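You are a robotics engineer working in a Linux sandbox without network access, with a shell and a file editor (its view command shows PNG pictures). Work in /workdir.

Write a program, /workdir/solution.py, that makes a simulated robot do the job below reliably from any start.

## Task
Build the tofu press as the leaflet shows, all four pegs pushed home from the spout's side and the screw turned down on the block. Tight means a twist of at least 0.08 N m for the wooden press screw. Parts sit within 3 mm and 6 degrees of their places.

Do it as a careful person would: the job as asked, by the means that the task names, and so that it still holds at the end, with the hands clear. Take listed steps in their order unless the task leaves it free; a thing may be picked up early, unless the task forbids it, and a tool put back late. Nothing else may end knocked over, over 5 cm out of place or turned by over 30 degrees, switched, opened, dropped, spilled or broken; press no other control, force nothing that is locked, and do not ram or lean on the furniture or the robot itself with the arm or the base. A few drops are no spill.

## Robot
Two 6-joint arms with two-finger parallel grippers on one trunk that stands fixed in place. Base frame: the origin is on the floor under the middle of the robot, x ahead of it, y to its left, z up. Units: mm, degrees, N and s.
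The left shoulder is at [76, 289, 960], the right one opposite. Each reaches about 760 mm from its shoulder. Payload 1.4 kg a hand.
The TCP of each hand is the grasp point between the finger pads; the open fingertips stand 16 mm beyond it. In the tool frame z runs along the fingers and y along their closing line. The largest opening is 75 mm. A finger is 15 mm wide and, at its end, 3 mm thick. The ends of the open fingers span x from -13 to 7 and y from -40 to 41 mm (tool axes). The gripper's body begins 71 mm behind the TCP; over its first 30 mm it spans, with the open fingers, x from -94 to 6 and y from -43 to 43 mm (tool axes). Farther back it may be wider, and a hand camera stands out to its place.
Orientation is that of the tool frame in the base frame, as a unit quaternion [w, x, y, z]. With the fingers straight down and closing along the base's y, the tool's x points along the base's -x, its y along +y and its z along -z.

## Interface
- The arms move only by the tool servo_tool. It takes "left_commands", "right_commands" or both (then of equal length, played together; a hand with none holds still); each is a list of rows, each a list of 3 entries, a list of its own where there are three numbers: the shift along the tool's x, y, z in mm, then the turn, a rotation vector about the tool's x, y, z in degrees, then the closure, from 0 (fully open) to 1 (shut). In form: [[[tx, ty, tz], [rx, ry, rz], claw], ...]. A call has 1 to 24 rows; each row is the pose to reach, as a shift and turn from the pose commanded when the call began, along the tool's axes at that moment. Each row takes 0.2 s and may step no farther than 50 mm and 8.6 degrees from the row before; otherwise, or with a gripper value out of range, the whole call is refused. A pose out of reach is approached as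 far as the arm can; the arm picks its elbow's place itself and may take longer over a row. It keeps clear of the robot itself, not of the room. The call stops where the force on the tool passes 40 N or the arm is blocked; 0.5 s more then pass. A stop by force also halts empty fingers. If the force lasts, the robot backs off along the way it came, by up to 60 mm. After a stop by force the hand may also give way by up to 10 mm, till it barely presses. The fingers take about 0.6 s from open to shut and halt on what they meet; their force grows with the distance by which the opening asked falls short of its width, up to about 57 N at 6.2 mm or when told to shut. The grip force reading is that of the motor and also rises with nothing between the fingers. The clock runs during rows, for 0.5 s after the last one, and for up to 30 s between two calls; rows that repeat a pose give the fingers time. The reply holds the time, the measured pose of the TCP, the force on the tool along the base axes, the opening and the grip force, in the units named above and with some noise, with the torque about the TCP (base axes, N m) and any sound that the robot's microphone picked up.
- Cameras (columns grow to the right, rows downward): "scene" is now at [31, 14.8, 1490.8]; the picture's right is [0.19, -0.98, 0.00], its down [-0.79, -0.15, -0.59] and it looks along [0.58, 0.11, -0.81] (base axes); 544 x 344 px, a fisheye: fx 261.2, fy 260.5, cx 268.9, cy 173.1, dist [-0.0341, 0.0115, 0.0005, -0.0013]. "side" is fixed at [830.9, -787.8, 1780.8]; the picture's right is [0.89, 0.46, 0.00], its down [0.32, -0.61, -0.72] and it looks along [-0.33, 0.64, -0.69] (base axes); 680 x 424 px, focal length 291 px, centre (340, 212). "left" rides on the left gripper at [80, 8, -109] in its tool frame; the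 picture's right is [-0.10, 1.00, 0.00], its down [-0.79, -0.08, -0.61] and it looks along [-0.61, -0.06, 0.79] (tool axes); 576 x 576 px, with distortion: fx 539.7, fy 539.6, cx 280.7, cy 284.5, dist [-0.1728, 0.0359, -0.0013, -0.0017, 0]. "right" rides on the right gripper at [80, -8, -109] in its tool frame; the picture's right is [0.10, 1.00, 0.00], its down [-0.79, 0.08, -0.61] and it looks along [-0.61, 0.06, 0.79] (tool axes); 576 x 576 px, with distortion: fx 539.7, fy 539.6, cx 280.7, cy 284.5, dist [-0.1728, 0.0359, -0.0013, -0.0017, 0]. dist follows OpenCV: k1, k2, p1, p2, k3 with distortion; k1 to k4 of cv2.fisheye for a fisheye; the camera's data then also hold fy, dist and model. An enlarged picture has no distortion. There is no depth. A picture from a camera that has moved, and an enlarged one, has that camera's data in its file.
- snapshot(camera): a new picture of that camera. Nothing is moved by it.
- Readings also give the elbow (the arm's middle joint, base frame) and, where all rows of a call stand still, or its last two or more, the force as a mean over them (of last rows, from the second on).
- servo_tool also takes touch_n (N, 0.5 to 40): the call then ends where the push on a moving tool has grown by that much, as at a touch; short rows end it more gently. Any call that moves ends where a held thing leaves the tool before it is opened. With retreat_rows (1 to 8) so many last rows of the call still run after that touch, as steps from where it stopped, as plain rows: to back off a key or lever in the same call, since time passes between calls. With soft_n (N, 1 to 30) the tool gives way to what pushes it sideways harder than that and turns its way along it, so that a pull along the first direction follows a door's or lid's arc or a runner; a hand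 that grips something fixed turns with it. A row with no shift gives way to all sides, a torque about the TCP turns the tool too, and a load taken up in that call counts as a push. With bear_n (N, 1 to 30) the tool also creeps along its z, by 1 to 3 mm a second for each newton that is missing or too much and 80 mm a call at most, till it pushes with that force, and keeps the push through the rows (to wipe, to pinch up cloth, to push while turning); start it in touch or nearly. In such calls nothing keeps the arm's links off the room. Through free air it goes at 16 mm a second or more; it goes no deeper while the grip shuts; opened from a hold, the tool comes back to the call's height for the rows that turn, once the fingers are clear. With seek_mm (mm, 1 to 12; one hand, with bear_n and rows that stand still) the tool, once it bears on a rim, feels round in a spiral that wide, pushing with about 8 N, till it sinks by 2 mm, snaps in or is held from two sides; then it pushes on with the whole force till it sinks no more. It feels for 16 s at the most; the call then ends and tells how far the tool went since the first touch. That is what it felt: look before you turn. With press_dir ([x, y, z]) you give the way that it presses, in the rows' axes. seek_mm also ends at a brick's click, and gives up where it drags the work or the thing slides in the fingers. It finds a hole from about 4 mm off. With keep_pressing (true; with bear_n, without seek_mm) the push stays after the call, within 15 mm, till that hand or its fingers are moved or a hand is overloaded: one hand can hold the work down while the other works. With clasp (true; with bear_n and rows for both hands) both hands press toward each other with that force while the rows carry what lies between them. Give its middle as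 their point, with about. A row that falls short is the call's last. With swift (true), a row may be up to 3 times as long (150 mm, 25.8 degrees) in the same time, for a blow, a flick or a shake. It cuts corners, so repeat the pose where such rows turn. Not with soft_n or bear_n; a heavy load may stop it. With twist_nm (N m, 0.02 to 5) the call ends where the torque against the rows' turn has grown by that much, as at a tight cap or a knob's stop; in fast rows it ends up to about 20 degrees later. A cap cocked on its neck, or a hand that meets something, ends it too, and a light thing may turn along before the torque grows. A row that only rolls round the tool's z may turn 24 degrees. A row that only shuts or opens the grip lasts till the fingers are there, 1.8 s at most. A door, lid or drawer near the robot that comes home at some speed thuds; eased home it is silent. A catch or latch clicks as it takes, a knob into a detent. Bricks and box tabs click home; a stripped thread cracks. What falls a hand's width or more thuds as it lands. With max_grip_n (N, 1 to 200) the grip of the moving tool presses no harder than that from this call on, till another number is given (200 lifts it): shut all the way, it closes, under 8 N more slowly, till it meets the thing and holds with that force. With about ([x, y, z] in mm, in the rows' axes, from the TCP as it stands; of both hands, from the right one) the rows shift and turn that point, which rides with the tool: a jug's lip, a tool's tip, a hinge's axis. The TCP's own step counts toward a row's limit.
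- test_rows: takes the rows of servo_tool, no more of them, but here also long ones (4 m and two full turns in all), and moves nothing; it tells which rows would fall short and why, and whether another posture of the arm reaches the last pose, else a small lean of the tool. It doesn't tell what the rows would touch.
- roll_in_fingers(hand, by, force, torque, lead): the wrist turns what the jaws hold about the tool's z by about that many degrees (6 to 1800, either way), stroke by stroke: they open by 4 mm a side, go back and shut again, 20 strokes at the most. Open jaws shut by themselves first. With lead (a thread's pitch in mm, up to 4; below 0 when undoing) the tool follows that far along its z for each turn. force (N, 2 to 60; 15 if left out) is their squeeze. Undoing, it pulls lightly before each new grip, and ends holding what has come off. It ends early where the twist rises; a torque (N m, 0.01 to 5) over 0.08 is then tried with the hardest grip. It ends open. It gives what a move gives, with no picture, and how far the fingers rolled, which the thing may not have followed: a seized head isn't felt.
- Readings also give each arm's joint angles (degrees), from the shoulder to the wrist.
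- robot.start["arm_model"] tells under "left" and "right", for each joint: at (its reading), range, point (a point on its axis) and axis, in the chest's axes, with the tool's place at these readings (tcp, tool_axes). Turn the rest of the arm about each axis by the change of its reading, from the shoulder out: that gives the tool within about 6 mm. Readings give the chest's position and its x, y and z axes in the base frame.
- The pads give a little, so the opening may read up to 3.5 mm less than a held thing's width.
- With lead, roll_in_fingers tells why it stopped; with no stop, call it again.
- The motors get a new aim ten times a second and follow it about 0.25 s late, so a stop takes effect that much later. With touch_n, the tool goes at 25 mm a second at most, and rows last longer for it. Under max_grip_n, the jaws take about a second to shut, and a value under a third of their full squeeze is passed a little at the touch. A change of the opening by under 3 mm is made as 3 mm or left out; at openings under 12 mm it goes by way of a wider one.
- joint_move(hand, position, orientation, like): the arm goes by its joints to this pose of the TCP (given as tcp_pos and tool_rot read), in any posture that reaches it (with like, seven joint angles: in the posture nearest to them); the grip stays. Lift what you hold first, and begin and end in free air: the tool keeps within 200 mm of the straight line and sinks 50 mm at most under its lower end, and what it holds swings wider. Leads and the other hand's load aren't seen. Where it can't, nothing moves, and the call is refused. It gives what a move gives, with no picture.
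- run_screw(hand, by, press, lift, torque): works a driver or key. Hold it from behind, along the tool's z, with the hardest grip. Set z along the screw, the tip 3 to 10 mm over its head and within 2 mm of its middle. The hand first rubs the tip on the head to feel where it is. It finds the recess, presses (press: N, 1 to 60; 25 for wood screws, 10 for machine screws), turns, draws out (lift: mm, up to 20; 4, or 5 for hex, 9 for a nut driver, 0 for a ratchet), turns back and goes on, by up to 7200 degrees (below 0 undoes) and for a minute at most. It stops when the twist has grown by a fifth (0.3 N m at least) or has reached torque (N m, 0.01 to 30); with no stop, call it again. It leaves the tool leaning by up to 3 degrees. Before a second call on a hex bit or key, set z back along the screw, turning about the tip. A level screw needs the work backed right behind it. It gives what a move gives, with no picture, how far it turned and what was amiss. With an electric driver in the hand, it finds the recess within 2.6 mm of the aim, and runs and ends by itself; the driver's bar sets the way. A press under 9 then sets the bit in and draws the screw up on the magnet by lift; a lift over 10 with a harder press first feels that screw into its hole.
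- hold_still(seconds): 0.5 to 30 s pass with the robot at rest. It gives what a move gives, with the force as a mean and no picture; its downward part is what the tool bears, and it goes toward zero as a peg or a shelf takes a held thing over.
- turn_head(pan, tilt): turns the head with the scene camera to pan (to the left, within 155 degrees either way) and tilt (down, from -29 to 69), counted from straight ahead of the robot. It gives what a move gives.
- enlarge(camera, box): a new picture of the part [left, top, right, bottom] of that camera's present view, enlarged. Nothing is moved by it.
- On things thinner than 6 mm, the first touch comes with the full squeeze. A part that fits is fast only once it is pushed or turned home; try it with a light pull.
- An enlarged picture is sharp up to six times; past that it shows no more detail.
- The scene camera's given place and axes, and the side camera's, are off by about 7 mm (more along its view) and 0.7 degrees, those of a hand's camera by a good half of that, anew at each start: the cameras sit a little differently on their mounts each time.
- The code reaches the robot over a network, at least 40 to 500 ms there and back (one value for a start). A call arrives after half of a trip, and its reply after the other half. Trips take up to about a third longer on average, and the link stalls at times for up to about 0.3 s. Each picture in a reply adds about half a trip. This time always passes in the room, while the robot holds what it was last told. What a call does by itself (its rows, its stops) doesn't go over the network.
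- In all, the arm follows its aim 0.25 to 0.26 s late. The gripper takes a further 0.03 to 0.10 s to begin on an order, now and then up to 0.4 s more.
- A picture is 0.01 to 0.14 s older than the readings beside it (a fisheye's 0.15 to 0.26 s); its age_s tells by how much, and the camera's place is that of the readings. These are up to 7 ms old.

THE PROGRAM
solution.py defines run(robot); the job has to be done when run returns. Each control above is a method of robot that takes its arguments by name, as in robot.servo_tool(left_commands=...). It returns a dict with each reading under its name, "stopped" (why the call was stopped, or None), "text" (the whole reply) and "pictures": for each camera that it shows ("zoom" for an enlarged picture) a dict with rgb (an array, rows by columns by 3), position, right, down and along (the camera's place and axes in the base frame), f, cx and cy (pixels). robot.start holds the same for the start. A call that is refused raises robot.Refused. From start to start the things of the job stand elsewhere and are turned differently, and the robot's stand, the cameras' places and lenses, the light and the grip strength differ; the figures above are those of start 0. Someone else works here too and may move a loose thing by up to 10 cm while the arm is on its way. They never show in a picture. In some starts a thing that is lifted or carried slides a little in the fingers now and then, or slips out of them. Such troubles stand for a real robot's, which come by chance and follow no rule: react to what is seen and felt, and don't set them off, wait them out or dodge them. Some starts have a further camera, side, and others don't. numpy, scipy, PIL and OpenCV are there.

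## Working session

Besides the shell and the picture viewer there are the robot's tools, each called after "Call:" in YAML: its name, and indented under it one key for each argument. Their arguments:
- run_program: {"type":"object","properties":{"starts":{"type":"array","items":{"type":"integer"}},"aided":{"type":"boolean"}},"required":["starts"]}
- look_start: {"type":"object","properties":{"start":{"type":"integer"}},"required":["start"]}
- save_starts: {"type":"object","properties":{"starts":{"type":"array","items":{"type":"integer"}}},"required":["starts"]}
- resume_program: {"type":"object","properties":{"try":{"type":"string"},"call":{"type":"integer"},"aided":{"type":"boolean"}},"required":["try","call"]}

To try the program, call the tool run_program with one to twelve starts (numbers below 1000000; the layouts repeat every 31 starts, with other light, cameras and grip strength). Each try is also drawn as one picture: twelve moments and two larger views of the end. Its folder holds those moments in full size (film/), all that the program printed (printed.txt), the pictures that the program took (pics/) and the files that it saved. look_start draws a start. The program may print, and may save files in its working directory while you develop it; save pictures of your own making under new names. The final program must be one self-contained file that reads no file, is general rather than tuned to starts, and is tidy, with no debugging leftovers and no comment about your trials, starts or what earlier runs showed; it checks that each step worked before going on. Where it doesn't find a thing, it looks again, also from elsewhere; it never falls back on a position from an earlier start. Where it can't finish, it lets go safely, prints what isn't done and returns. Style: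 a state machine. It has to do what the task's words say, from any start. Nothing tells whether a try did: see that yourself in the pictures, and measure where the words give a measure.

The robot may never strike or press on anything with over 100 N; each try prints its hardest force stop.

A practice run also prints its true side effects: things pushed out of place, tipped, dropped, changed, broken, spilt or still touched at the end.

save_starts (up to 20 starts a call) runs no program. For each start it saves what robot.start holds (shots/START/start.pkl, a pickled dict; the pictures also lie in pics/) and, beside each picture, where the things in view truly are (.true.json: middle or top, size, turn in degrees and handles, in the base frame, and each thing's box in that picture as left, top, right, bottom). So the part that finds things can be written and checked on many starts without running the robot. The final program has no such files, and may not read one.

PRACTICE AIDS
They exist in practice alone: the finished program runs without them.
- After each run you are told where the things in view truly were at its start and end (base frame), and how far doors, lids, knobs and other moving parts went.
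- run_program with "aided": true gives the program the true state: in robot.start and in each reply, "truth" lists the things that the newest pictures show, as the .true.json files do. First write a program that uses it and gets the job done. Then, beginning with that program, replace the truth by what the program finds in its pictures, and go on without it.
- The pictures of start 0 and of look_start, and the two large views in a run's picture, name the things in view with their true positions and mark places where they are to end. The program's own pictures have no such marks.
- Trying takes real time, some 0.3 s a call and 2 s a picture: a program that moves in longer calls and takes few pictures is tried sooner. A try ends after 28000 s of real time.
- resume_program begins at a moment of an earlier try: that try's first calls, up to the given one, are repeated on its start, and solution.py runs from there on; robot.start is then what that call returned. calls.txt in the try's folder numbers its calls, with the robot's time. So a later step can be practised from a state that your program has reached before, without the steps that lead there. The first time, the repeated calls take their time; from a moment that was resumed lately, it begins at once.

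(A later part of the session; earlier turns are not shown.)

```bash
cd /workdir && cat src/60_plan.py
```

```text
# ---------------------------------------------------------------- the leaflet's steps

class Step:
    """One part's place in the press, and how it gets there.

    It enters so many mm (depth) before its seat. With a lean (degrees toward x and toward y), one corner goes
    in first, well inside the opening (inset), and is then led to the walls. Hosts are (earlier step, point):
    the place follows where those parts truly are at these points. Gates are depths at which it meets more edges.
    """

    def __init__(self, kind, at, depth, corner=(0, 0), lean=(0, 0), inset=(0, 0), hosts=(), gates=(), way=-EZ):
        self.kind, self.place, self.depth, self.way = KIND[kind], frame(at), depth, way
        self.corner, self.lean, self.inset, self.hosts, self.gates = vec(*corner), vec(*lean), vec(*inset), hosts, gates
        self.signs = list(itertools.product(*[BOTH if angle else (1,) for angle in lean]))
        self.turns = frames(np.zeros(3), about(2, np.arange(0, 360, 20))) if kind == "screw" else self.kind.turns
        self.tip, self.shorts = (vec(70, 0, 0), (0, 12, depth - 22)) if kind == "peg" else (vec(0, 0, 0), (0,))

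    def pose(self, left, signs=(1, 1), inset=0.0, lean=0.0):
        """The part's pose relative to its seat with so many mm left to go, and these shares of inset and lean."""
        toward_x, toward_y = lean * self.lean * signs
        T = turned(np.eye(4), (-toward_y, toward_x, 0), np.append(self.corner * signs, 0))
        return shifted(T, np.append(-inset * self.inset * signs, 0) - left * self.way)

    def hover(self, signs, height=4.0):
        return self.pose(self.depth + height, signs, 1, 1)

    def entry(self, signs):
        """The poses from the hover to where the part is caught in the opening."""
        if not self.lean.any():
            return [self.pose(self.depth - 6)]
        bite = max((self.corner * np.radians(self.lean))[self.lean > 0].min(), 2)
        return [self.pose(self.depth - bite - down, signs, inset, lean) for down, inset, lean in
                ((0, 1, 1), (2, -0.8, 1), (3, -0.8, 0.55), (4.5, -0.7, 0.15), (5.5, 0, 0))]


def leaflet():
    steps = [Step("long board", (x, 0, 18), 8, (6, 95), (14, 1.5), (3, 2.5)) for x in (GROOVE_X, -GROOVE_X)]
    sides = steps[:2]
    steps += [Step("end board", (0, y, 26), 60, (70, 6), (0, 12), (0, 3), gates=(30,),
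                   hosts=[(side, vec(side.place[0, 3], y, 70)) for side in sides]) for y in (-SLOT_Y, SLOT_Y)]
    steps += [Step(kind, (0, 0, z), 86 - z, (39, 64), (8, 5), (3, 3)) for kind, z in (("grate", 26), ("lid", 42))]
    steps += [Step("block", (0, 0, 92), 9, hosts=[(steps[-1], vec(0, 0, 96))])]
    posts = [Step("upright", (0, y, 18), 41, (10, 17), (10, 7), (3, 3)) for y in (SOCKET_Y, -SOCKET_Y)]
    steps += posts + [Step("peg", (-40.7, y, 43), 50, gates=(39, 19), way=EX) for y in (-SOCKET_Y, SOCKET_Y)]
    beam = Step("beam", (0, 0, 127), 49, (10.7, 136.7), (10, 0), (-3, 0),
                hosts=[(post, vec(0, post.place[1, 3], 176)) for post in posts])
    steps += [beam] + [Step("peg", (-41, post.place[1, 3], 154), 39, way=EX,
                            hosts=[(post, vec(0, post.place[1, 3], 154))]) for post in posts[::-1]]
    return steps + [Step("screw", (0, 0, 134), 15, hosts=[(beam, vec(0, 0, 149))])]


STEPS = leaflet()
BLOCK_STEP = next(step for step in STEPS if step.kind.name == "block")


# ---------------------------------------------------------------- choosing grips and ways

Move = collections.namedtuple("Move", "cost arm part grip width start end signs short", defaults=[0])
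Ends = collections.namedtuple("Ends", "costs routes twins")
DOWN, FINGERTIP = np.diag([-1.0, 1, -1]), vec(-4, 0, 16)


class Planner:
    """Finds an arm and a grip that suit both where a part lies and where it is to go."""
    STANDOFF, LIFT, ROOM, CRANK = 42.0, 24.0, 18.0, 25.0
    RAKE, PEEK = 48.0, 34.0

    def __init__(self, world):
        self.world = world

    def free(self, poses, balls, bodies, enough=8.0):
        """Distance of balls that ride with each of some poses from the bodies and the table."""
        centres = balls[:, :3] @ poses[:, :3, :3].transpose(0, 2, 1) + poses[:, None, :3, 3]
        above = centres[..., 2] - self.world.table.pose[2, 3]
        before = np.polyval(self.world.edge, centres[..., 1]) - 20 - centres[..., 0]
        table = np.where(before > 0, np.hypot(before, np.maximum(above, 0)), above) - balls[:, 3]
        return np.minimum(table.min(1), self.world.clearance(centres, balls[:, 3], bodies, enough))

    def rate(self, arm, part, rest, routes, local, widths):
        """Drawback, by route, twin and grip, of holding a part at rest and along a route of poses."""
        poses = rest @ local
        stations = [poses, poses @ frame((0, 0, -self.STANDOFF))] + [T @ local for route in routes for T in route]
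        stations = np.array(stations)
        q, room = arm.solve(stations)
        tilt = np.degrees(np.arccos(-np.clip(stations[..., 2, 2], -1, 1)))
        costs = 0.2 * np.maximum(18 - room, 0) + 0.04 * np.maximum(tilt - 45, 0) + 0.1 * np.maximum(q[..., 0] - 55, 0)
        costs[(room < 6.5) | (tilt > 85) | (q[..., 0] > 88)] = np.inf
        owners = np.repeat(np.arange(len(routes)), [len(route) for route in routes])
        alive = np.isfinite(costs[:2].max(0)) & np.any([np.isfinite(costs[2:][owners == k].max(0)) for k in range(len(routes))], 0)
        bodies = self.world.obstacles(part)
        for index, station in enumerate(stations):
            if index == 2:
                bodies = [body for body in bodies if part not in body.chain()]
            for width in np.unique(widths):
                chosen = alive & (widths == width) & np.isfinite(costs[index])
                if chosen.any():
                    free = self.free(station[chosen], hand_balls(width + 7 * (index < 2)), bodies)
                    costs[index][chosen] += np.where(free < 0.8, np.inf, 0.5 * np.maximum(5 - free, 0))
            if index < 2:
                alive &= np.isfinite(costs[index])
        costs[:, ~alive] = np.inf
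        return np.array([np.vstack([costs[:2], costs[2:][owners == k]]).max(0) for k in range(len(routes))])

    def ends(self, part, rest, routes, turns, wanted=None):
        """For each arm and grip: the least drawback, and the route and twin that have it."""
        grips, widths, _ = part.kind.grips
        costs, choices = np.full((2, len(grips)), np.inf), np.zeros((2, len(grips), 2), int)
        for k, arm in enumerate(self.world.arms):
            chosen = np.arange(len(grips)) if wanted is None else np.flatnonzero(wanted[k])
            if len(chosen):
                rated = self.rate(arm, part, rest, routes, turns[:, None] @ grips[chosen], widths[chosen])
                flat = rated.reshape(-1, len(chosen))
                costs[k, chosen], choices[k, chosen] = flat.min(0), np.transpose(np.unravel_index(flat.argmin(0), rated.shape[:2]))
        return Ends(costs, choices[..., 0], turns[choices[..., 1]])

    def resting(self, part, pose, wanted=None):
        return self.ends(part, pose, [[shifted(pose, self.LIFT * EZ)]], part.kind.turns, wanted)

    def seated(self, part, step, seat, wanted=None, short=0):
        routes = [[seat @ T for T in [step.hover(signs, 14)] + step.entry(signs)[::4]] for signs in step.signs]
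        return self.ends(part, seat @ step.pose(short), routes, step.turns, wanted)

    def _best(self, part, first, last, end=np.eye(4), signs=(None,)):
        grips, widths, drawbacks = part.kind.grips
        total = first.costs + last.costs + drawbacks + part.grudges
        k, g = np.unravel_index(total.argmin(), total.shape)
        if np.isinf(total[k, g]):
            return None
        return Move(total[k, g], self.world.arms[k], part, grips[g], widths[g], first.twins[k, g],
                    end @ last.twins[k, g], signs[last.routes[k, g]])

    def direct(self, part, step, seat, first):
        """A move straight into a seat, if there is one. A peg may be left short of it, to be pushed home."""
        moves = {short: self._best(part, first, self.seated(part, step, seat, np.isfinite(first.costs), short), signs=step.signs)
                 for short in step.shorts}
        moves = [move._replace(cost=move.cost + 0.12 * short, short=short) for short, move in moves.items() if move]
        return min(moves, key=lambda move: move.cost, default=None)

    def _handiest(self, part, stations, openings, drawbacks):
        """Among columns of tool poses near a part, the one that an empty hand reaches best: the arm and the column."""
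        bodies = self.world.obstacles(part)
        free = np.min([self.free(poses, hand_balls(opening), bodies) for poses, opening in zip(stations, openings)], 0)
        rooms = np.array([arm.solve(stations)[1].min(0) for arm in self.world.arms])
        costs = np.where((rooms > 5) & (free > 1), 0.2 * np.maximum(22 - rooms, 0) + np.maximum(6 - free, 0) + drawbacks, np.inf)
        if np.isinf(costs.min()):
            raise Trouble(f"the {part.name} is out of reach")
        k, column = np.unravel_index(costs.argmin(), costs.shape)
        return self.world.arms[k], column

    def poke(self, peg):
        """The arm, and the tool's pose in the frame of a peg's seat, whose shut fingertips push the peg home."""
        angles = np.array(list(itertools.product(range(-45, 46, 15), (-24, -12, 0, 12, 24), (50, 60, 70, 80))))
        R = about(0, angles[:, 0]) @ about(2, angles[:, 1]) @ about(1, -angles[:, 2]) @ DOWN
        local = frames(-R @ FINGERTIP, R)
        stations = np.array([self.world.seat(peg.step) @ frame((-back, 0, 0)) @ local for back in (0, 26, 50)])
        arm, column = self._handiest(peg, stations, (0, self.PEEK, self.PEEK), np.abs(angles - (0, 0, 72)) @ (0.01, 0.05, 0.08))
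        return arm, local[column]

    def crank(self, screw):
        """The arm, and the tool's attitude, whose shut fingertips can circle the screw's handle."""
        angles = np.array(list(itertools.product(range(-60, 61, 10), (15, 22, 30, 38, 46))))
        R = about(2, angles[:, 0]) @ about(1, -angles[:, 1]) @ DOWN
        circle = carry(screw.world(), SCREW.hi * EZ) + self.CRANK * about(2, np.arange(0, 360, 60))[:, :, 0]
        stations = np.array([frames(point + height * EZ - R @ (FINGERTIP - 12 * EZ), R) for height in (-6, 30) for point in circle])
        arm, column = self._handiest(screw, stations, np.repeat((0, self.PEEK), len(circle)), 0.06 * np.abs(angles[:, 1] - 22))
        return arm, R[column]

    def viewpoint(self, part):
        """The arm, and a pose of its tool, from which the hand's camera sees a part from near by."""
        angles = np.array(list(itertools.product(range(-90, 91, 15), (-15, 0, 15, 30), (85, 120))))
        R = about(2, angles[:, 0]) @ about(1, -angles[:, 1]) @ DOWN
        poses = frames(part.middle - angles[:, 2:] * (R @ vec(-0.75, 0, 0.66)), R)
        arm, column = self._handiest(part, poses[None], [Arm.OPEN], self.world.rng.uniform(0, 2, len(poses)))
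        return arm, poses[column]

    def spots(self, part, R, lane, margin):
        """Some free places at which a part could be laid in this attitude, the handiest first."""
        world, kind = self.world, part.kind
        spots = np.array([(x, y, 0.0) for x in range(260, 640, 12) for y in range(-700, 701, 12)])
        reach = np.abs((kind.shape.corners - kind.centre) @ R.T).max(0)[:2] + margin
        grid = np.array([(x, y, 0) for x in np.linspace(-reach[0], reach[0], int(reach[0] / 5))
                         for y in np.linspace(-reach[1], reach[1], int(reach[1] / 5))])
        grid = grid[kind.shape.distance((grid + 3 * EZ - np.ptp(kind.shape.corners @ R[2]) / 2 * EZ) @ R + kind.centre) < margin + 2]
        spots = spots[[cv2.pointPolygonTest(world.top, (x, y), True) > reach.max() for x, y, _ in spots]]
        spots = spots[(spots[:, 1] + reach[1] < lane[0]) | (spots[:, 1] - reach[1] > lane[1]) | (spots[:, 0] - reach[0] > lane[2])]
        ranges = np.min([np.linalg.norm(spots[:, :2] - arm.root[:2], axis=1) for arm in world.arms], 0)
        noise = world.rng.uniform(0, 160, len(spots))
        spots = spots[np.argsort(np.abs(ranges - 360) + 0.3 * np.linalg.norm((spots - part.middle)[:, :2], axis=1) + noise)]
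        spots[:, 2] = world.level(spots)
        spots = spots[np.ptp(world.level((spots[:, None] + grid).reshape(-1, 3)).reshape(len(spots), -1), axis=1) < 1]
        for height in (2.5, 12):
            if len(spots):
                spots = spots[world.clearance(spots[:, None] + grid + height * EZ, np.zeros(1), world.obstacles(part), 3) > 2]
        return spots[np.unique(np.int32(np.linspace(0, 1, 16) ** 2 * (len(spots) - 1)))] if len(spots) else spots

    def stopover(self, part, onward, lane, first):
        """A move to a free place from which one of the onward grips can take the part."""
        wanted, found = np.isfinite(first.costs) | np.isfinite(onward), []
        attitudes = [R for R in part.kind.attitudes if part.kind.steady(R)]
        attitudes = attitudes[::len(attitudes) // 24 + 1]
        for margin in (15, 7):
            for spots in itertools.zip_longest(*[self.spots(part, R, lane, margin) for R in attitudes]):
                for pose in [part.kind.resting(R, spot) for R, spot in zip(attitudes, spots) if spot is not None]:
                    there = self.resting(part, pose, wanted)
                    move = self._best(part, first, there, pose)
                    later = (there.costs + onward + part.kind.grips[2]).min()
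                    if move and np.isfinite(later):
                        found.append(move._replace(cost=move.cost + later))
                if len(found) > 5 and min(move.cost for move in found) < 8 + len(found) / 10:
                    break
            if found:
                return min(found, key=lambda move: move.cost)
        return None

    def aside(self, move):
        """A move that lays a part down with the grip that holds it now."""
        grips = move.part.kind.grips[0]
        costs = np.full((2, len(grips)), np.inf)
        costs[self.world.arms.index(move.arm), (grips == move.grip).all((1, 2))] = 0
        first = Ends(costs, np.zeros(costs.shape, int), np.broadcast_to(np.eye(4), costs.shape + (4, 4)))
        return self.stopover(move.part, costs, self.lane(), first)

    @staticmethod
    def resent(move):
        """Make the grips that are like a failed one less welcome."""
        grips, widths, _ = move.part.kind.grips
        move.part.grudges = move.part.grudges + 1.5 * (widths == move.width) * (grips[:, :3, 2] @ move.grip[:3, 2] > 0.9)

    def rests(self, part):
        """The part as it lies; and a standing board rocked toward the robot, as the fingers will rock it."""
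        T = part.world()
        if part.name not in ("long board", "end board") or T[2, 2] < 0.9 or part.parent is not self.world.table:
            return [T]
        axis = T[:3, 1] if part.name == "long board" else T[:3, 0]
        return [T, turned(T, -9 * axis * np.sign(axis[1]), T[:3, 3] + 7 * EZ)]

    def toward(self, part, step, berth=None):
        """The next move that brings a part nearer to its place, and the step that this move completes."""
        seat = self.world.seat(step, berth)
        for rest in self.rests(part):
            first = self.resting(part, rest)
            if np.isfinite(first.costs).any():
                move = self.direct(part, step, seat, first) if berth is None else None
                if move is None:
                    onward = self.seated(part, step, seat, None, step.shorts[-1]).costs
                    move, step = self.stopover(part, onward, self.lane(berth), first), None
                return move and move._replace(start=inverse(part.world()) @ rest @ move.start), step
        return None, None

    def lane(self, berth=None):
        """What is to stay free for the base: from y to y, and up to which x."""
        x, y = np.array([T[:2, 3] for T in (self.world.base.world(), berth) if T is not None]).T
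        return y.min() - 172, y.max() + 172, x.max() + 100

    def berth(self):
        """Where the base is to stand so that an arm reaches all of the press; None if it stands well."""
        world, now = self.world, self.world.base.world()

        def stretch(T):
            return min(length((T[:3, 3] - arm.root)[:2]) for arm in world.arms)

        poses = []
        for y in now[1, 3] + np.arange(-60, 61, 5):
            yaw = np.mean([heading(tray.world()[:3, 0]) for tray in world.trays])
            poses.append(frame((max(np.polyval(world.edge, y) + 100, 462), y, now[2, 3]), turn(yaw * EZ)))
        balls = world.base.kind.balls
        free = world.clearance(np.array([carry(T, balls[:, :3]) for T in poses]), balls[:, 3], world.trays)
        costs = [5 * max(14 - room, 0) + 0.3 * abs(T[1, 3] - now[1, 3]) + max(stretch(T) - 470, 0) for T, room in zip(poses, free)]
        best = poses[np.argmin(costs)]
        leeway = 30 if world.holder(STEPS[0]) else 17
        good = max(abs(now[0, 3] - best[0, 3]), stretch(now) - max(stretch(best), 470), 1.5 * abs(gap(now, best)[1][2])) < leeway
        return None if good else best

    def blockers(self, berth):
        """Loose parts in the way of the base and of the hand that draws it, the nearest to the robot first."""
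        world = self.world
        sweep = Shape("honey", add=[box((-170, 85), 155, (0, 60))])
        ghosts = [Fixture(sweep, world.table, inverse(world.table.pose) @ between(world.base.world(), berth, share))
                  for share in np.linspace(0, 1.08, 6)]
        loose = [part for part in world.known() if part.parent is world.table and part not in world.parts[:3]]
        return sorted((part for part in loose if world.clearance(carry(part.world(), part.kind.balls[:, :3])[None],
                                                                 part.kind.balls[:, 3], ghosts)[0] < 8),
                      key=lambda part: part.middle[0])

    def haul(self, berth):
        base = self.world.base
        route = [between(base.world(), berth, share) for share in (0.5, 1)]
        first = self.ends(base, base.world(), [route + [berth @ frame((-35, 0, 0))]], base.kind.turns)
        return self._best(base, first, first, berth)

    def hook(self, part):
        """The arm and the tool's pose with which to rake a part nearer, and by how much."""
        world, T, best = self.world, part.world(), (0, None)
        if len(self.rests(part)) > 1 or np.isfinite(self.resting(part, T).costs).any():
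            return None
        for arm, axis, tilt in itertools.product(world.arms, [a for a in range(3) if abs(T[2, a]) < 0.5], (25, 35, 45, 55)):
            toward = unit((arm.root - part.middle) * (1, 1, 0))
            inward = unit(T[:3, axis] * (1, 1, 0)) * np.sign(T[:3, axis] @ toward)
            offsets = carry(T, part.shape.corners) - part.middle
            edge = part.middle + inward * (offsets @ inward).min() + offsets[:, 2].max() * EZ
            R = turn(heading(-inward) * EZ) @ turn(-tilt * EY) @ DOWN
            pose = frame(edge - 5 * inward - R @ vec(7, 0, 16 - 11 / np.cos(np.radians(tilt))), R)
            ghost = np.array([carry(shifted(T, d * inward), part.kind.balls[:, :3]) for d in range(10, 111, 10)])
            others = [body for body in world.obstacles(part) if body not in world.trays]
            inland = (ghost[..., 0] - np.polyval(world.edge, ghost[..., 1])).min(1) > 40
            pull = 10 * np.argmin(np.append(inland & (world.clearance(ghost, part.kind.balls[:, 3], others) > 9), False))
            room = arm.solve(np.array([pose, shifted(pose, 40 * EZ), shifted(pose, pull * inward)]))[1].min()
            free = self.free(pose[None], hand_balls(self.RAKE), world.obstacles(part))[0]
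            worth = (inward @ toward) * pull * (room > 8) * (free > -2) * (1 - tilt / 200 + min(free, 5) / 20)
            if worth > max(best[0], 15):
                best = worth, (arm, part, pose, (pull + 6) * inward)
        return best[1]

    def stroke(self, screw):
        """The grip from which the screw can be turned the farthest; the move's end is that turn in degrees."""
        grips, widths, drawbacks = screw.kind.grips
        sweeps, T, moves = np.arange(0, 101, 10), screw.world(), []
        for arm in self.world.arms:
            routes = [[turned(T, -sweep * EZ)] for sweep in sweeps]
            costs = np.maximum.accumulate(self.rate(arm, screw, T, routes, screw.kind.turns[:, None] @ grips, widths))
            costs += drawbacks + screw.grudges - sweeps[:, None, None] / 16
            s, t, g = np.unravel_index(costs.argmin(), costs.shape)
            moves.append(Move(costs[s, t, g], arm, screw, grips[g], widths[g], screw.kind.turns[t], sweeps[s], None))
        move = min(moves, key=lambda move: move.cost)
        if np.isinf(move.cost) or move.end < 20:
            raise Trouble("the screw is out of reach")
        return move

    def opening(self, move, pose, slack=0.0):
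        """The opening that leaves the fingers the most room at a tool pose; behind their tips they may do with less."""
        world, gaps = self.world, np.arange(3.0, 10.1)
        stations = np.array([pose @ frame((0, 0, -back)) for back in (0, 8, 16, 25)])
        bodies = world.obstacles(move.part) + [Fixture(move.part.shape, world.table, inverse(world.table.pose) @ pose @ inverse(move.grip))]
        hands = [hand_balls(move.width + 2 * g) for g in gaps]
        free = [self.free(stations, balls - np.outer(balls[:, 2] < 8, (0, 0, 0, slack)), bodies, 12).min() for balls in hands]
        return min(move.width + 2 * gaps[np.argmax(free + 0.15 * gaps)], Arm.OPEN)

    @staticmethod
    def brink(move):
        """How far back from its grip the tool is when the fingertips are just short of the part."""
        backs = np.arange(0, Planner.STANDOFF)
        tips = [vec(x, 0, 16 - back) for back in backs for x in (-5, 7)]
        return backs[np.flatnonzero(move.part.shape.distance(carry(move.grip, np.array(tips))) < 4).max() // 2] + 1

    def _raised(self, arm, q, height):
        """The posture with the tool higher, and drawn in as far as the arm needs."""
        T = shifted(arm.forward(q), height * EZ)
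        inward = unit((arm.root - T[:3, 3]) * (1, 1, 0))
        postures, room = arm.solve(np.array([shifted(T, inward * d) for d in range(0, 200, 8)]))
        return postures[np.argmax(room > 4)] if height and room.max() > 4 else q

    def way(self, arm, goal, opening):
        """Postures (raised, maybe drawn back, raised over the goal, the goal) that lead there without touching anything."""
        first, later = (hand_balls(round(width)) for width in (arm.width, arm.width if arm.held else opening))
        if arm.held:
            first = later = np.vstack([first, np.c_[carry(arm.held.pose, arm.held.kind.balls[:, :3]), arm.held.kind.balls[:, 3]]])
        bodies, heights = self.world.obstacles(arm.held), (0, 20, 45, 75, 110, 160, 220)

        def free(start, end, balls):
            return self.free(arm.forward(np.array([start] + arm.spaced(start, [end], 18, 7))), balls, bodies, self.ROOM + 2)

        ups, costs = [[self._raised(arm, q, h) for h in heights] for q in (arm.q, goal)], []
        for q, raised, balls in zip((arm.q, goal), ups, (first, later)):
            rooms = [free(q, up, balls) for up in raised]
            costs.append([h + 60 * max(min(room[0], self.ROOM) - 2.5 - room.min(), 0) for h, room in zip(heights, rooms)])
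        best, balls = (np.inf,), first if later is first else np.vstack([first, later])
        for i, j in sorted(itertools.product(range(len(heights)), repeat=2), key=lambda pair: costs[0][pair[0]] + costs[1][pair[1]]):
            if costs[0][i] + costs[1][j] >= best[0]:
                break
            room = free(ups[0][i], ups[1][j], balls).min()
            best = min(best, (costs[0][i] + costs[1][j] + 30 * max(self.ROOM - room, 0), i, j, room))
        a, b, room = ups[0][best[1]], ups[1][best[2]], best[3]
        corners = [a, b, goal]
        for back, share in itertools.product((10, 20, 32), (0.5, 0.85, 0.15)):
            via = a + share * (b - a) - vec(0, back, 0, 0, 0, 0)
            if room < 10 and min(arm.linkage.room(via), arm.off_trunk(via)) > 3:
                detour = min(free(a, via, balls).min(), free(via, b, balls).min())
                if detour > room + 1:
                    room, corners = detour, [a, via, b, goal]
        return corners
```

```bash
cd /workdir && cat src/70_skills.py
```

```text
# ---------------------------------------------------------------- handling the parts

def wound(T, angle):
    """The screw's pose after a clockwise turn."""
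    return shifted(turned(T, -angle * EZ), -angle * PITCH / 360 * EZ)


class Hands:
    """What the arms can do: go somewhere, take hold, fit a part, let go."""
    TIGHT_LAG = 2.2

    def __init__(self, world):
        self.world, self.planner = world, Planner(world)

    def travel(self, arm, goal, opening):
        """Go through free air to a posture, slowing down at each corner of the way; the fingers move once they are clear."""
        path, last = [], arm.q
        for k, corner in enumerate(self.planner.way(arm, goal, opening)):
            if np.abs(corner - last).max() > 0.1:
                count = int(1.25 * len(arm.spaced(last, [corner], 44, 7.6))) + 2
                share = np.arange(1, count + 1) / count
                path += list(last + (corner - last) * (share - np.sin(2 * np.pi * share) / 4 / np.pi)[:, None])
            last = corner
            if k == 0 and not arm.held and abs(opening - arm.width) > 2:
                arm.follow(path)
                path, arm.claw = [], 1 - opening / arm.OPEN
        arm.follow(path)
        if arm.held:
            self.check_hold(arm)
            arm.held.shake([1.5, 0.1, 1.5, 0.2, 2.5, 0.2])

    def park(self, arm):
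        if not arm.parked:
            self.travel(arm, arm.parking, arm.width)

    def clear(self, arm):
        """Let go of anything between the fingers, draw them back and park."""
        if not arm.parked:
            arm.ease()
            arm.held = None
            if arm.claw == 1 and arm.width > 3:
                arm.jaws(arm.width + 14)
            arm.glide([arm.pose @ frame((0, 0, -Planner.STANDOFF))], 8, free=False)
            self.park(arm)

    def go(self, arm, pose, opening=0.0):
        """Bring the tool to a pose, with the other arm out of the way."""
        goal, room = arm.solve(pose)
        if room < -3:
            raise Trouble(f"the {arm.name} arm does not reach")
        for other in self.world.arms:
            if other is not arm:
                self.park(other)
        self.travel(arm, goal, opening)

    def check_hold(self, arm):
        if arm.width < arm.span - 2.5:
            raise Trouble(f"the {arm.held.name} has slipped out of the {arm.name} hand")

    def confirm(self, arm, part):
        """Look at a part with a hand; if that does not bear it out, with the head as well."""
        world = self.world
        if world.look(arm, watch=[part]).get(part, 0) < world.SEEN:
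            if world.look(None, part.middle, watch=[part]).get(part, 0) < world.SEEN:
                raise Trouble(f"the {part.name} is not where it was expected")

    def take(self, move):
        """Put the open fingers around a part, as it is seen from near by, and shut them on it.

        Tells whether it did; it does not if the part turns out to lie otherwise than the plan had it.
        """
        arm, part = move.arm, move.part
        if part.parent is self.world.table:
            part.shake([1.5, 1.5, 0, 0, 0, 1.5])
        offset, planned = move.start @ move.grip, carry(part.world(), part.kind.probes)

        def tool(back=0.0):
            return part.world() @ offset @ frame((0, 0, -back))

        opening, brink = self.planner.opening(move, tool(), 3.5), self.planner.brink(move)
        self.go(arm, tool(Planner.STANDOFF), opening)
        self.confirm(arm, part)
        if np.abs(carry(part.world(), part.kind.probes) - planned).max() > 9:
            return False
        arm.glide([tool(brink)], 5)
        self.confirm(arm, part)
        arm.settle(tool(brink), vec(3, 3, 3) - 1.8 * np.abs(tool()[:3, 1]), 3)
        for back in np.linspace(brink, 0, 2 + (opening < move.width + 15))[1:]:
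            arm.glide([tool(back)], 6)
            short = length(gap(tool(back), arm.pose)[0])
            if short > np.clip(brink - back - 9, 6, 10):
                raise Trouble(f"the {arm.name} hand has met something on its way to the {part.name}")
        arm.settle(tool(0 if short < 6 else short + 1), 2.2, 2)
        arm.jaws(0)
        if not -5 < arm.width - move.width < 2.5:
            arm.jaws(opening)
            raise Trouble(f"the {arm.name} hand has missed the {part.name}")
        arm.span = arm.width
        if part.parent is self.world.table and part is not self.world.base:
            seen = inverse(arm.pose) @ tool()
            pinched = frame(seen[:3, 3] * (1, 0, 1), turn(turn_of(seen) * EY))
            part.put(arm.pose @ pinched @ inverse(move.grip), [1.2, 0.25, max(short - 3, 1.2), 0.5, 2, 0.5], arm.hand, np.zeros(3))
            arm.held, part.origin = part, part.world()
        return True

    def lift(self, arm, height=Planner.LIFT):
        arm.load = arm.held.kind.weight
        arm.glide([shifted(arm.pose, height * EZ)], 6)
        self.check_hold(arm)
        self.confirm(arm, arm.held)

    def let_go(self, move):
        """Open the fingers and draw them back the way they point."""
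        arm = move.arm
        arm.ease()
        arm.held = None
        arm.jaws(self.planner.opening(move, arm.pose))
        arm.glide([arm.pose @ frame((0, 0, -Planner.STANDOFF))], 8, free=False)

    def lay_down(self, move):
        arm, part = move.arm, move.part

        def tool(height):
            return shifted(move.end, height * EZ) @ inverse(part.pose)

        self.go(arm, tool(Planner.LIFT))
        self.world.look(arm)
        arm.glide([tool(5)], 6)
        arm.glide([tool(-2.5)], 2.5, free=False)
        self.world.lay(part, part.world(), 2, 2)
        self.let_go(move)
        self.confirm(arm, part)

    def drag(self, move):
        """Slide the base, held by a socket, over the table."""
        arm, base = move.arm, self.world.base
        offset = inverse(arm.pose) @ base.world()
        for _ in range(3):
            shift, rot = gap(base.world(), move.end)
            if length(shift[:2]) < 15 and abs(rot[2]) < 7:
                break
            weight = BASE_WEIGHT + sum(part.kind.weight for part in self.world.parts if part.parent is base)
            arm.glide([move.end @ inverse(offset)], 9, push=(0.68 * weight * unit(shift * (1, 1, 0)), offset[:3, 3]), free=False)
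            self.world.lay(base, arm.pose @ offset, 4, 3)
        self.let_go(move)
        self.confirm(arm, base)

    def rake(self, arm, part, pose, pull):
        """Hook the open fingers behind a part that is too far to be gripped, and draw it nearer."""
        def tool(height):
            return shifted(part.world() @ offset, height * EZ)

        offset = inverse(part.world()) @ pose
        self.go(arm, tool(40), Planner.RAKE)
        self.confirm(arm, part)
        arm.glide([tool(24)], 5)
        arm.settle(tool(24), 2.0, 2)
        arm.glide([tool(0)], 6)
        start = arm.pose
        arm.glide([shifted(tool(0), pull)], 9, push=(0.8 * unit(pull), vec(0, 0, 12)), free=False)
        moved = (arm.pose[:3, 3] - start[:3, 3]) * (1, 1, 0)
        self.world.lay(part, shifted(part.world(), moved - 8 * unit(pull)), 5, 5)
        arm.glide([shifted(arm.pose, 4 * EZ - 6 * unit(pull)), shifted(arm.pose, 45 * EZ)], 8)
        self.confirm(arm, part)

    def push_home(self, peg):
        """Push a peg that is caught in its hole with the shut fingertips, ever harder, until its head is home."""
        world = self.world
        arm, local = self.planner.poke(peg)

        def tool(back):
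            return world.seat(peg.step) @ frame((-back, 0, 0)) @ local

        def left():
            return -(inverse(world.seat(peg.step)) @ arm.pose @ inverse(local))[0, 3]

        self.go(arm, tool(world.left(peg) + 26), Planner.PEEK)
        self.confirm(arm, peg)
        arm.jaws(0)
        arm.glide([tool(world.left(peg) + 7)], 5)
        arm.settle(tool(world.left(peg) + 7), 2.0, 3, FINGERTIP[None])
        for force in (1, 3, 6, 9):
            arm.glide([tool(-1.5)], 4, push=(force * world.seat(peg.step)[:3, 0], FINGERTIP), free=False)
            if left() < 0.8 and force > 1:
                break
        rest = np.clip(left(), 0, max(world.left(peg), 0))
        peg.put(world.seat(peg.step) @ peg.step.pose(rest) @ peg.twin, [1.5, 0.4, 0.4, 0.5, 0.5, 0.5], world.base)
        world.base.shake([1.5, 0.7, 0, 0, 0, 0.4])
        arm.glide([tool(rest + 26)], 6, free=False)
        arm.jaws(Planner.PEEK)
        self.confirm(arm, peg)

    def wind(self, screw):
        """Lead the screw's handle round with the shut fingertips, by some turns. Tells whether it sank freely."""
        world, pad = self.world, FINGERTIP - 12 * EZ
        arm, R = self.planner.crank(screw)

        def tool(angle, height=0.0):
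            point = carry(wound(screw.world(), angle), vec(Planner.CRANK, 0, SCREW.hi[2] + height))
            return frame(point - R @ pad, R)

        self.go(arm, tool(0, 30), Planner.PEEK)
        self.confirm(arm, screw)
        arm.jaws(0)
        arm.glide([tool(0, 16)], 6)
        arm.settle(tool(0, 16), 2.0, 2)
        arm.glide([tool(0)], 6)
        room, goal, lag = world.headroom(), 0, 0.0
        while goal < 360 * np.clip((room - 1.5) / PITCH, 1.25, 3.5) and lag < 32:
            arm.glide([tool(goal + angle) for angle in (15, 30, 45, 60)], 8, free=False)
            goal += 60
            lag = heading(carry(inverse(wound(screw.world(), goal)), carry(arm.pose, pad)))
        arm.glide([tool(goal - lag - 12), tool(goal - lag - 12, 30)], 6, free=False)
        screw.put(wound(screw.world(), goal - lag - 48), [0.5, 0.5, 2, 0.5, 0.5, 10], world.base)
        arm.jaws(Planner.PEEK)
        self.confirm(arm, screw)
        return lag < 32 and room - world.headroom() > 0.4 * PITCH * goal / 360

    def twist(self, move):
        """Turn the screw on by the wrist, a little at a time. The soft wrist lags behind once the screw is tight."""
        arm, screw = move.arm, move.part
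        grip, goal, done = inverse(screw.world()) @ arm.pose, 0.0, 0.0
        while goal < move.end and goal - done < self.TIGHT_LAG:
            goal = done + self.TIGHT_LAG + 1
            arm.glide([wound(screw.world(), goal) @ grip], 6, push=(-0.5 * EZ, np.zeros(3)), free=False)
            done = -gap(screw.world() @ grip, arm.pose)[1][2]
        screw.put(wound(screw.world(), done), [0.5, 0.5, 1.5, 0.5, 0.5, 3], self.world.base)
        self.let_go(move)
        self.confirm(arm, screw)
        return goal - done >= self.TIGHT_LAG


class Fitting:
    """Brings a held part into its seat."""

    def __init__(self, hands, move, step):
        self.hands, self.world, self.move, self.step = hands, hands.world, move, step
        self.arm, self.part = move.arm, move.part
        self.signs = move.signs

    def tool(self, relative):
        """The tool's pose that puts the part in a pose relative to its seat."""
        return self.world.seat(self.step) @ relative @ self.move.end @ inverse(self.part.pose)

    def relative(self):
        return inverse(self.world.seat(self.step)) @ self.part.world() @ inverse(self.move.end)

    def left(self):
        return -self.relative()[:3, 3] @ self.step.way

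    def tips(self):
        """The part's leading corners in the tool's frame."""
        corners = np.array([self.step.tip + np.append(self.step.corner * signs, 0) for signs in itertools.product(BOTH, BOTH)])
        return carry(self.part.pose @ inverse(self.move.end), corners)

    def observe(self):
        self.hands.confirm(self.arm, self.part)
        self.world.look(None, carry(self.arm.pose, self.tips().mean(0)), watch=[self.part])

    def align(self):
        step, arm = self.step, self.arm
        within = 1.6 + 1.2 * np.abs(step.way)
        arm.glide([self.tool(step.hover(self.signs))], 4)
        self.observe()
        arm.settle(self.tool(step.hover(self.signs)), within, 4, self.tips())

    def enter(self):
        self.arm.glide([self.tool(pose) for pose in self.step.entry(self.signs)], 2.5, free=False)

    def press(self, poses, force, pace=5.0):
        way = self.world.seat(self.step)[:3, :3] @ self.step.way
        self.arm.glide([self.tool(pose) for pose in poses], pace, push=(force * way, self.tips().mean(0)), free=False)
        self.hands.check_hold(self.arm)

    def wiggle(self, left, size):
        """Poses that circle and rock about the part's way."""
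        first, second = np.roll(np.abs(self.step.way), 1), np.roll(np.abs(self.step.way), 2)
        reach = max(self.step.corner.max(), 25)
        return [shifted(turned(self.step.pose(left), 40 * size / reach * np.sin(2 * angle) * self.step.way, self.step.tip),
                        size * (np.cos(angle) * first + np.sin(angle) * second))
                for angle in np.linspace(0, 2 * np.pi, 9)] + [self.step.pose(left)]

    def peck(self, gate):
        """Set the part down lightly on a gate's edges, a little to one side and the other, until it passes."""
        for offset in ((0, 0, 0), (1.4, 0.4, 0), (-1.4, -0.4, 0)):
            offset = offset + self.world.rng.normal(0, 0.5, 3) * (1, 0.6, 0)
            self.press([shifted(self.step.pose(gate + up), offset) for up in (3, 2.5, -6)], 0, 3)
            if self.left() < gate - 4:
                break

    def descend(self):
        """Go on in stages; where the part sticks, peck or wiggle and push harder. Tells whether it got home."""
        step, end = self.step, self.move.short
        stalls, stage, best = 0, 9, self.left()
        while stalls < (3 if best > step.depth - 3 else 5):
            before = self.left()
            gate = max([gate for gate in step.gates if gate < before + 4], default=-np.inf)
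            goal = max(before - stage, end - 1, gate - 6)
            if not stalls:
                self.press([step.pose(goal)], 1.0 * (goal < end))
            elif self.part.name == "end board" and before < gate + 3:
                self.peck(gate)
            else:
                self.press(self.wiggle(max(before - 3, end - 1), 1.5 + min(stalls, 3)), 0.6 + stalls, 3)
            free = best - self.left() > (2.5 if stalls else max(0.6 * (before - goal), 2.5))
            stalls, stage, best = 0 if free else stalls + 1, 18 if free and not stalls else 9, min(best, self.left())
            if stalls % 2 or self.left() < end + 3:
                self.part.shake([0.5, 0.1, 0.5, 0.3, 1, 0.3])
                self.world.base.shake([0.4, 0.4, 0, 0, 0, 0.15])
                self.observe()
                if self.left() < end + 2 + 0.5 * stalls:
                    return True
        return self.part.name == "peg" and self.left() < step.shorts[-1] + 4

    def withdraw(self):
        self.arm.glide([self.tool(self.step.pose(max(self.left(), self.step.depth + 3)))], 5, free=False)

    def attempt(self):
        """One try from the hover; the part is drawn back out unless it got home."""
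        home = False
        self.align()
        try:
            self.enter()
            home = self.descend()
        finally:
            if not home:
                self.withdraw()
        return home

    def run(self):
        self.hands.go(self.arm, self.tool(self.step.hover(self.signs, 14)))
        self.hands.confirm(self.arm, self.part)
        if not any(self.attempt() for _ in range(4)):
            raise Trouble(f"the {self.part.name} does not go in")
        home = self.world.seat(self.step) @ self.step.pose(max(self.left(), 0) * (self.part.name == "peg")) @ self.move.end
        self.part.put(between(self.part.world(), home, 0.7), [0.6, 0.6, 1.0, 0.5, 0.5, 0.5], self.world.base)
        self.part.step, self.part.twin, self.part.grudges = self.step, self.move.end, 0.0
        self.hands.let_go(self.move)
        self.hands.confirm(self.arm, self.part)
```

```bash
cd /workdir && cat src/80_machine.py src/x_dev.py
```

```text
# ---------------------------------------------------------------- the state machine

class Job:
    """Each state is a method that does its part and names the next state. Any trouble leads to recover."""
    MOST_TROUBLES, MOST_STATES = 16, 400

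    def __init__(self, robot):
        self.world = World(robot)
        self.hands = Hands(self.world)
        self.planner = self.hands.planner
        self.state, self.move, self.step = "start", None, None
        self.states = self.troubles = self.fumbles = self.pushes = 0
        self.snug = self.tight = False

    def run(self):
        while self.state:
            self.advance()
        self.report()

    def advance(self):
        self.states += 1
        try:
            self.state = getattr(self, self.state)()
        except (Trouble, self.world.robot.Refused, ValueError, IndexError, cv2.error) as trouble:
            print(f"{self.state}: {trouble}")
            if self.state in ("fetch", "fit", "lay_down", "tighten") and isinstance(self.move, Move):
                self.planner.resent(self.move)
            self.troubles += 1
            self.state = "recover" if self.troubles < self.MOST_TROUBLES + 5 else None

    def report(self):
        missing = [f"{step.kind.name} not fitted" for step in STEPS if not self.world.holder(step)]
        missing += ["peg not home"] * len(self.proud(3)) + ["screw not tight"] * (not self.tight)
        print("Not done: " + ", ".join(missing) if missing else "The press is built and its screw is tight.")

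    def proud(self, by):
        return [part for part in self.world.parts if part.name == "peg" and part.step and self.world.left(part) > by]

    def start(self):
        for arm in self.world.arms:
            self.hands.park(arm)
        self.world.aim_head()
        self.world.survey()
        return "calibrate"

    def calibrate(self):
        """Learn how each camera sits on its hand and how the joints are off, by looking at the fingers and the kit."""
        world = self.world
        x, y, z = world.base.middle
        for arm in world.arms:
            for out, yaw, tilt, opening in ((60, 0, 0, 75), (40, 45, 15, 25), (-110, -35, 25, 50)):
                R = turn(yaw * arm.side * EZ) @ turn(-tilt * EY) @ DOWN
                self.hands.go(arm, frame((min(x - 170, 400), y - arm.side * (170 + out), z + 150), R), opening)
                world.look(arm, fingers=True, tries=8)
        return "choose"

    def choose(self):
        """Plan the next move: push a peg home, bring the base to its berth, or take the leaflet's next step."""
        world, planner = self.world, self.planner
        self.move, self.fumbles = None, 0
        if self.troubles >= self.MOST_TROUBLES or self.states > self.MOST_STATES:
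            return "finish"
        if self.proud(min(1.3 + 0.8 * self.tight + 0.2 * self.pushes, 2.8)):
            return "push_home"
        self.pushes = 0
        if self.tight:
            return "finish"
        if not world.base.known:
            raise Trouble("the base is not found")
        berth = planner.berth()
        if berth is not None:
            for part in planner.blockers(berth)[:1]:
                step = next(step for step in STEPS if step.kind is part.kind and not world.holder(step))
                self.move, self.step = planner.toward(part, step, berth)
                return self.chosen(part)
            self.move, self.step = planner.haul(berth), None
            if self.move:
                return "fetch"
        step = next((step for step in STEPS if not world.holder(step)), None)
        if step is None:
            return "tighten" if self.snug else "wind"
        parts = [part for part in world.known() if part.kind is step.kind and part.parent is world.table]
        if not parts:
            self.step = step
            return "search"
        for part in sorted(parts, key=lambda part: part.middle[0]):
            self.move, self.step = planner.toward(part, step)
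            if self.move:
                return "fetch"
        return self.chosen(min(parts, key=lambda part: part.middle[0]))

    def chosen(self, part):
        if self.move:
            return "fetch"
        self.move = self.planner.hook(part)
        if self.move is None:
            raise Trouble(f"the {part.name} is out of reach")
        return "rake"

    def search(self):
        """The next step's part is not found on the table: it may have fallen into its place."""
        part = next(part for part in self.world.parts if part.kind is self.step.kind and not part.known)
        for arm in self.world.arms:
            self.hands.park(arm)
        self.world.suppose(part, self.step, self.world.SEEN + 0.08)
        if not part.known:
            raise Trouble(f"no {part.name} is found")
        return "choose"

    def rake(self):
        self.hands.rake(*self.move)
        return "choose"

    def fetch(self):
        if not self.hands.take(self.move):
            return "choose"
        if self.move.part is self.world.base:
            return "drag"
        self.hands.lift(self.move.arm)
        return "fit" if self.step else "lay_down"

    def drag(self):
        self.hands.drag(self.move)
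        return "choose"

    def lay_down(self):
        self.hands.lay_down(self.move)
        return "choose"

    def fit(self):
        Fitting(self.hands, self.move, self.step).run()
        return "choose"

    def push_home(self):
        peg = max(self.proud(0), key=self.world.left)
        self.pushes += 1
        self.hands.push_home(peg)
        if self.pushes > 3 and peg in self.proud(2.8):
            raise Trouble("the peg does not go home")
        return "choose"

    def wind(self):
        self.snug = not self.hands.wind(self.world.holder(STEPS[-1]))
        return "inspect"

    def tighten(self):
        self.move = self.planner.stroke(self.world.holder(STEPS[-1]))
        if self.hands.take(self.move):
            self.tight = self.hands.twist(self.move)
            self.snug = self.world.headroom() < 1
        if self.tight and self.world.headroom() > 4:
            self.tight = False
            raise Trouble("the screw sticks over the block")
        return "inspect"

    def inspect(self):
        for arm in self.world.arms:
            self.hands.park(arm)
        self.world.inspect()
        return "choose"

    def recover(self):
        """Lay down what a hand still holds, get the hands clear and take stock."""
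        world, lost = self.world, None
        for arm in world.arms:
            if arm.held and (arm.width < arm.span - 2.5 or self.fumbles > 1):
                lost = arm.held
                world.loose(lost, False)
            elif arm.held:
                return "put_down"
            self.hands.clear(arm)
        if lost and self.step and length((lost.middle - world.seat(self.step)[:3, 3])[:2]) < 60:
            world.suppose(lost, self.step, world.SURE)
        world.survey()
        return "inspect"

    def put_down(self):
        """Lay a part down at a free place, or else where it came from."""
        self.fumbles += 1
        self.move = (self.fumbles < 2 and self.planner.aside(self.move)) or self.move._replace(end=self.move.part.origin)
        self.hands.lay_down(self.move)
        return "recover"

    def finish(self):
        for arm in self.world.arms:
            self.hands.clear(arm)


def run(robot):
    Job(robot).run()


# ================================================================ development only
import pickle, time, os, io, traceback
np.set_printoptions(precision=1, suppress=True, linewidth=200)
_JQ = [cv2.IMWRITE_JPEG_QUALITY, 97, cv2.IMWRITE_JPEG_SAMPLING_FACTOR, cv2.IMWRITE_JPEG_SAMPLING_FACTOR_444]
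def _table():
    t = {k: v for k, v in globals().items() if isinstance(v, (type, Shape, Step)) and k[0] != '_'}
    for n in ('KINDS', 'STEPS', 'FINGERS'):
        for i, v in enumerate(globals()[n]): t[(n, i)] = v
    return t
_T = _table(); _I = {id(v): k for k, v in _T.items()}
def dumps(obj, robot):
    f = io.BytesIO(); p = pickle.Pickler(f, 4)
    p.persistent_id = lambda o: 'robot' if o is robot else _I.get(id(o))
    p.dump(obj); return f.getvalue()
def loads(data, robot):
    u = pickle.Unpickler(io.BytesIO(data)); u.persistent_load = lambda k: robot if k == 'robot' else _T[k]
    return u.load()
class Logged:
    def __init__(s, robot, n=0):
        s._r = robot; s.Refused = robot.Refused; s.start = robot.start; s.n = n; s.clock = 0; s.truth = None
        s._f = open('log.pkl', 'wb'); s.txt = open('dev.txt', 'w'); s._put('start', {}, robot.start)
        os.makedirs('ov', exist_ok=True); os.makedirs('ck', exist_ok=True)
    def _put(s, name, kw, r):
        d = {k: v for k, v in r.items() if k != 'pictures'}; s.last = r; s.clock = r.get('clock', s.clock); d['n'] = s.n
        d['pictures'] = {k: dict({a: b for a, b in c.items() if a != 'rgb'}, jpg=cv2.imencode('.jpg', c['rgb'], _JQ)[1]) for k, c in r.get('pictures', {}).items()}
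        pickle.dump((name, kw, d, 0), s._f); s._f.flush()
    def say(s, *a): print('%4d %6.1f' % (s.n, s.clock), *a, file=s.txt, flush=True)
    def __getattr__(s, name):
        def call(**kw):
            try: r = getattr(s._r, name)(**kw)
            except s.Refused as e: s.say('REFUSED', name, e); raise
            s.n += 1; s._put(name, kw, r)
            if r.get('stopped'): s.say('STOPPED', r['stopped'])
            t = r.get('text', '')
            for line in t.split('\n'):
                if any(k in line.lower() for k in ('thud', 'click', 'crack', 'sound', 'heard')): s.say('SOUND', line[:200])
            return r
        return call
def overlay(picture, bodies, covers=(), text=''):
    im = np.clip(picture.rgb, 0, 255); im = (255 * (np.clip(im / np.percentile(im, 99), 0, 1)) ** 0.8).astype(np.uint8)
    m = Marks(picture, list(bodies), covers)
    if len(m.point):
        o, w = picture.edges_near(m, 4); q = (w * np.exp(-0.5 * (o / 1.3) ** 2)).max(1)
        for p, k in zip(m.pixel, q):
            cv2.circle(im, (int(p[0] * 16), int(p[1] * 16)), 14, (0, 255, 0) if k > .35 else (255, 0, 255), -1, cv2.LINE_AA, 4)
    cv2.putText(im, text, (3, 16), 0, .6, (0, 0, 0), 3); cv2.putText(im, text, (3, 16), 0, .6, (255, 255, 0), 1)
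    return im
def _wrap(cls, name):
    def deco(f):
        old = getattr(cls, name); setattr(cls, name, lambda s, *a, **k: f(old, s, *a, **k))
    return deco
def _rel(f):
    T = f.relative(); return 'rel %s %s tips %s' % (T[:3, 3], turn_of(T), carry(T, f.step.tip + np.append(f.step.corner * f.signs, 0)) - f.step.tip - np.append(f.step.corner * f.signs, 0))
def instrument():
    @_wrap(World, 'picture')
    def _(old, w, *a, **k):
        w.robot.pic = old(w, *a, **k); return w.robot.pic
    @_wrap(World, '_fitted')
    def _(old, w, *a, **k):
        fit = old(w, *a, **k); w.robot.fits.append(fit); return fit
    @_wrap(World, 'look')
    def _(old, w, arm=None, *a, **k):
        r = w.robot; r.fits = []; open('ck/l%04d.pkl' % (r.n + 1), 'wb').write(dumps((w, arm, a, k), r)); t = time.process_time()
        before = {p: p.pose for p in w.known()}; hand = arm and arm.pose
        v = old(w, arm, *a, **k); t = time.process_time() - t; sc = {}
        for f in r.fits:
            for b in f.count:
                if f.count[b] >= 10: sc[b] = f.score[b]
        moved = ' '.join('%s%s%s' % (p.name[:5], *gap(before[p], p.pose)) for p in before if np.abs(carry(before[p], p.shape.corners) - carry(p.pose, p.shape.corners)).max() > 1.5)
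        r.say('  look', arm.name if arm else 'head', '%.1fs' % t, ' '.join('%s%s%d' % (getattr(b, 'name', 'F').replace(' board', '').replace(' tray', '')[:5], ':' if v.get(b, 1) > 0.36 else '!', 100 * x) for b, x in sc.items()), 'hand %s%s' % gap(hand, arm.pose) if arm else '', '|', moved)
        covers = [c for o in w.arms for c in o.covers if o is not arm]
        im = overlay(r.pic, w.known() + (arm.fingers if arm else []), covers, '%d %s' % (r.n, r.job.state))
        cv2.imwrite('ov/%04d.jpg' % r.n, im[:, :, ::-1]); return v
    @_wrap(World, 'study')
    def _(old, w, tiles):
        r = w.robot; open('ck/s%04d.pkl' % r.n, 'wb').write(dumps(w, r)); before = {p: p.middle for p in w.known()}; t = time.process_time()
        old(w, tiles); t = time.process_time() - t
        r.say('  survey %.0fs missing' % t, [p.name for p in w.parts if not p.known], 'moved', [(p.name, p.middle - before[p]) for p in before if length(p.middle - before[p]) > 3])
        cv2.imwrite('ov/%04d_s.jpg' % r.n, overlay(Survey(w, tiles).picture, w.known(), [c for a in w.arms for c in a.covers])[:, :, ::-1])
    @_wrap(Arm, 'follow')
    def _(old, a, path, push=None, free=True, **k):
        if not len(path): return
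        try: old(a, path, push, free, **k)
        finally: a.world.robot.say('    move', a.name[0], len(path), 'err %s %s' % gap(a.forward(path[-1]), a.pose), 'push %s' % push[0] if push else '', 'bias', a.bias, 'F', vec(*a.world.robot.last.get(a.name + '_force', ())), 'Tz %s' % a.world.robot.last.get(a.name + '_ft_torque', [0] * 3)[2] if a.world.robot.job.state in ('tighten', 'wind') else '', 'w', a.width)
    @_wrap(Arm, 'jaws')
    def _(old, a, *x, **k):
        p = a.pose; old(a, *x, **k); a.world.robot.say('  jaws', x, '->', a.width, 'hand %s%s' % gap(p, a.pose))
    for name in ('align', 'enter', 'press', 'observe', 'withdraw'):
        @_wrap(Fitting, name)
        def _(old, f, *a, name=name, **k):
            out = old(f, *a, **k); f.world.robot.say('  ' + name.upper(), _rel(f)); return out
    @_wrap(Job, 'advance')
    def _(old, job):
        r = job.world.robot; open('ck/j%04d_%s.pkl' % (r.n, job.state), 'wb').write(dumps(job, r)); r.say(job.state.upper()); was, n = job.state, job.troubles
        old(job); m = job.move
        if was in ('inspect', 'wind', 'tighten'):
            w = job.world; sc = w.holder(STEPS[-1])
            r.say('STATE', 'pegs', vec(*[w.left(p) for p in w.parts if p.name == 'peg' and p.step]), 'room %.1f' % w.headroom() if sc else '', 'snug', job.snug, 'tight', job.tight)
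        if job.troubles > n: r.say('TROUBLE')
        if was == 'choose' and job.state == 'fetch':
            T = m.part.world() @ m.start @ m.grip
            r.say('PLAN', m.part.name, m.arm.name, 'cost %.1f w%d' % (m.cost, m.width), T[:3, 3], T[:3, 2], 'step', STEPS.index(job.step) if job.step in STEPS else None, m.signs, m.short)
        if was == 'tighten' and m:
            S = inverse(job.world.base.world()) @ m.part.world(); r.say('STROKE', m.arm.name, 'w%d sweep %d' % (m.width, m.end), S[:3, 3], turn_of(S))
        if was == 'fit' and job.troubles == n:
            r.say('SEATED', m.part.name, *gap(job.world.base.world() @ job.step.place @ m.end, m.part.world()))
    for name in [n for n, f in vars(Job).items() if callable(f) and n not in ('advance', 'run', '__init__', 'proud', 'chosen', 'report')]:
        @_wrap(Job, name)
        def _(old, job):
            try: return old(job)
            except (ValueError, IndexError, cv2.error): job.world.robot.say('TROUBLE: BUG', traceback.format_exc()); raise
    old_init = Trouble.__init__
    def init(s, *a): old_init(s, *a); _LOG[0].say('TROUBLE:', *a)
    Trouble.__init__ = init
_LOG = []
STOP = lambda job: False
AFTER = lambda job: None
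RESUME = None
def run(robot):
    instrument()
    if RESUME:
        import glob
        key = robot.start.get('clock')
        path = RESUME if isinstance(RESUME, str) else min(RESUME.items(), key=lambda kv: abs(kv[0] - key))[1]
        r = Logged(robot, int(os.path.basename(path)[1:5])); job = loads(open(path, 'rb').read(), r)
    else:
        r = Logged(robot); job = Job(r)
    _LOG.append(r); r.job = job
    try:
        while job.state and not STOP(job): job.advance()
        job.report(); AFTER(job)
    except Exception:
        r.say(traceback.format_exc()); print(traceback.format_exc()[-400:])
    print('steps', sum(p.step is not None for p in job.world.parts), 'troubles', job.troubles, 'calls', r.n, 'clock', r.clock, 'cpu %.0f' % time.process_time())
```

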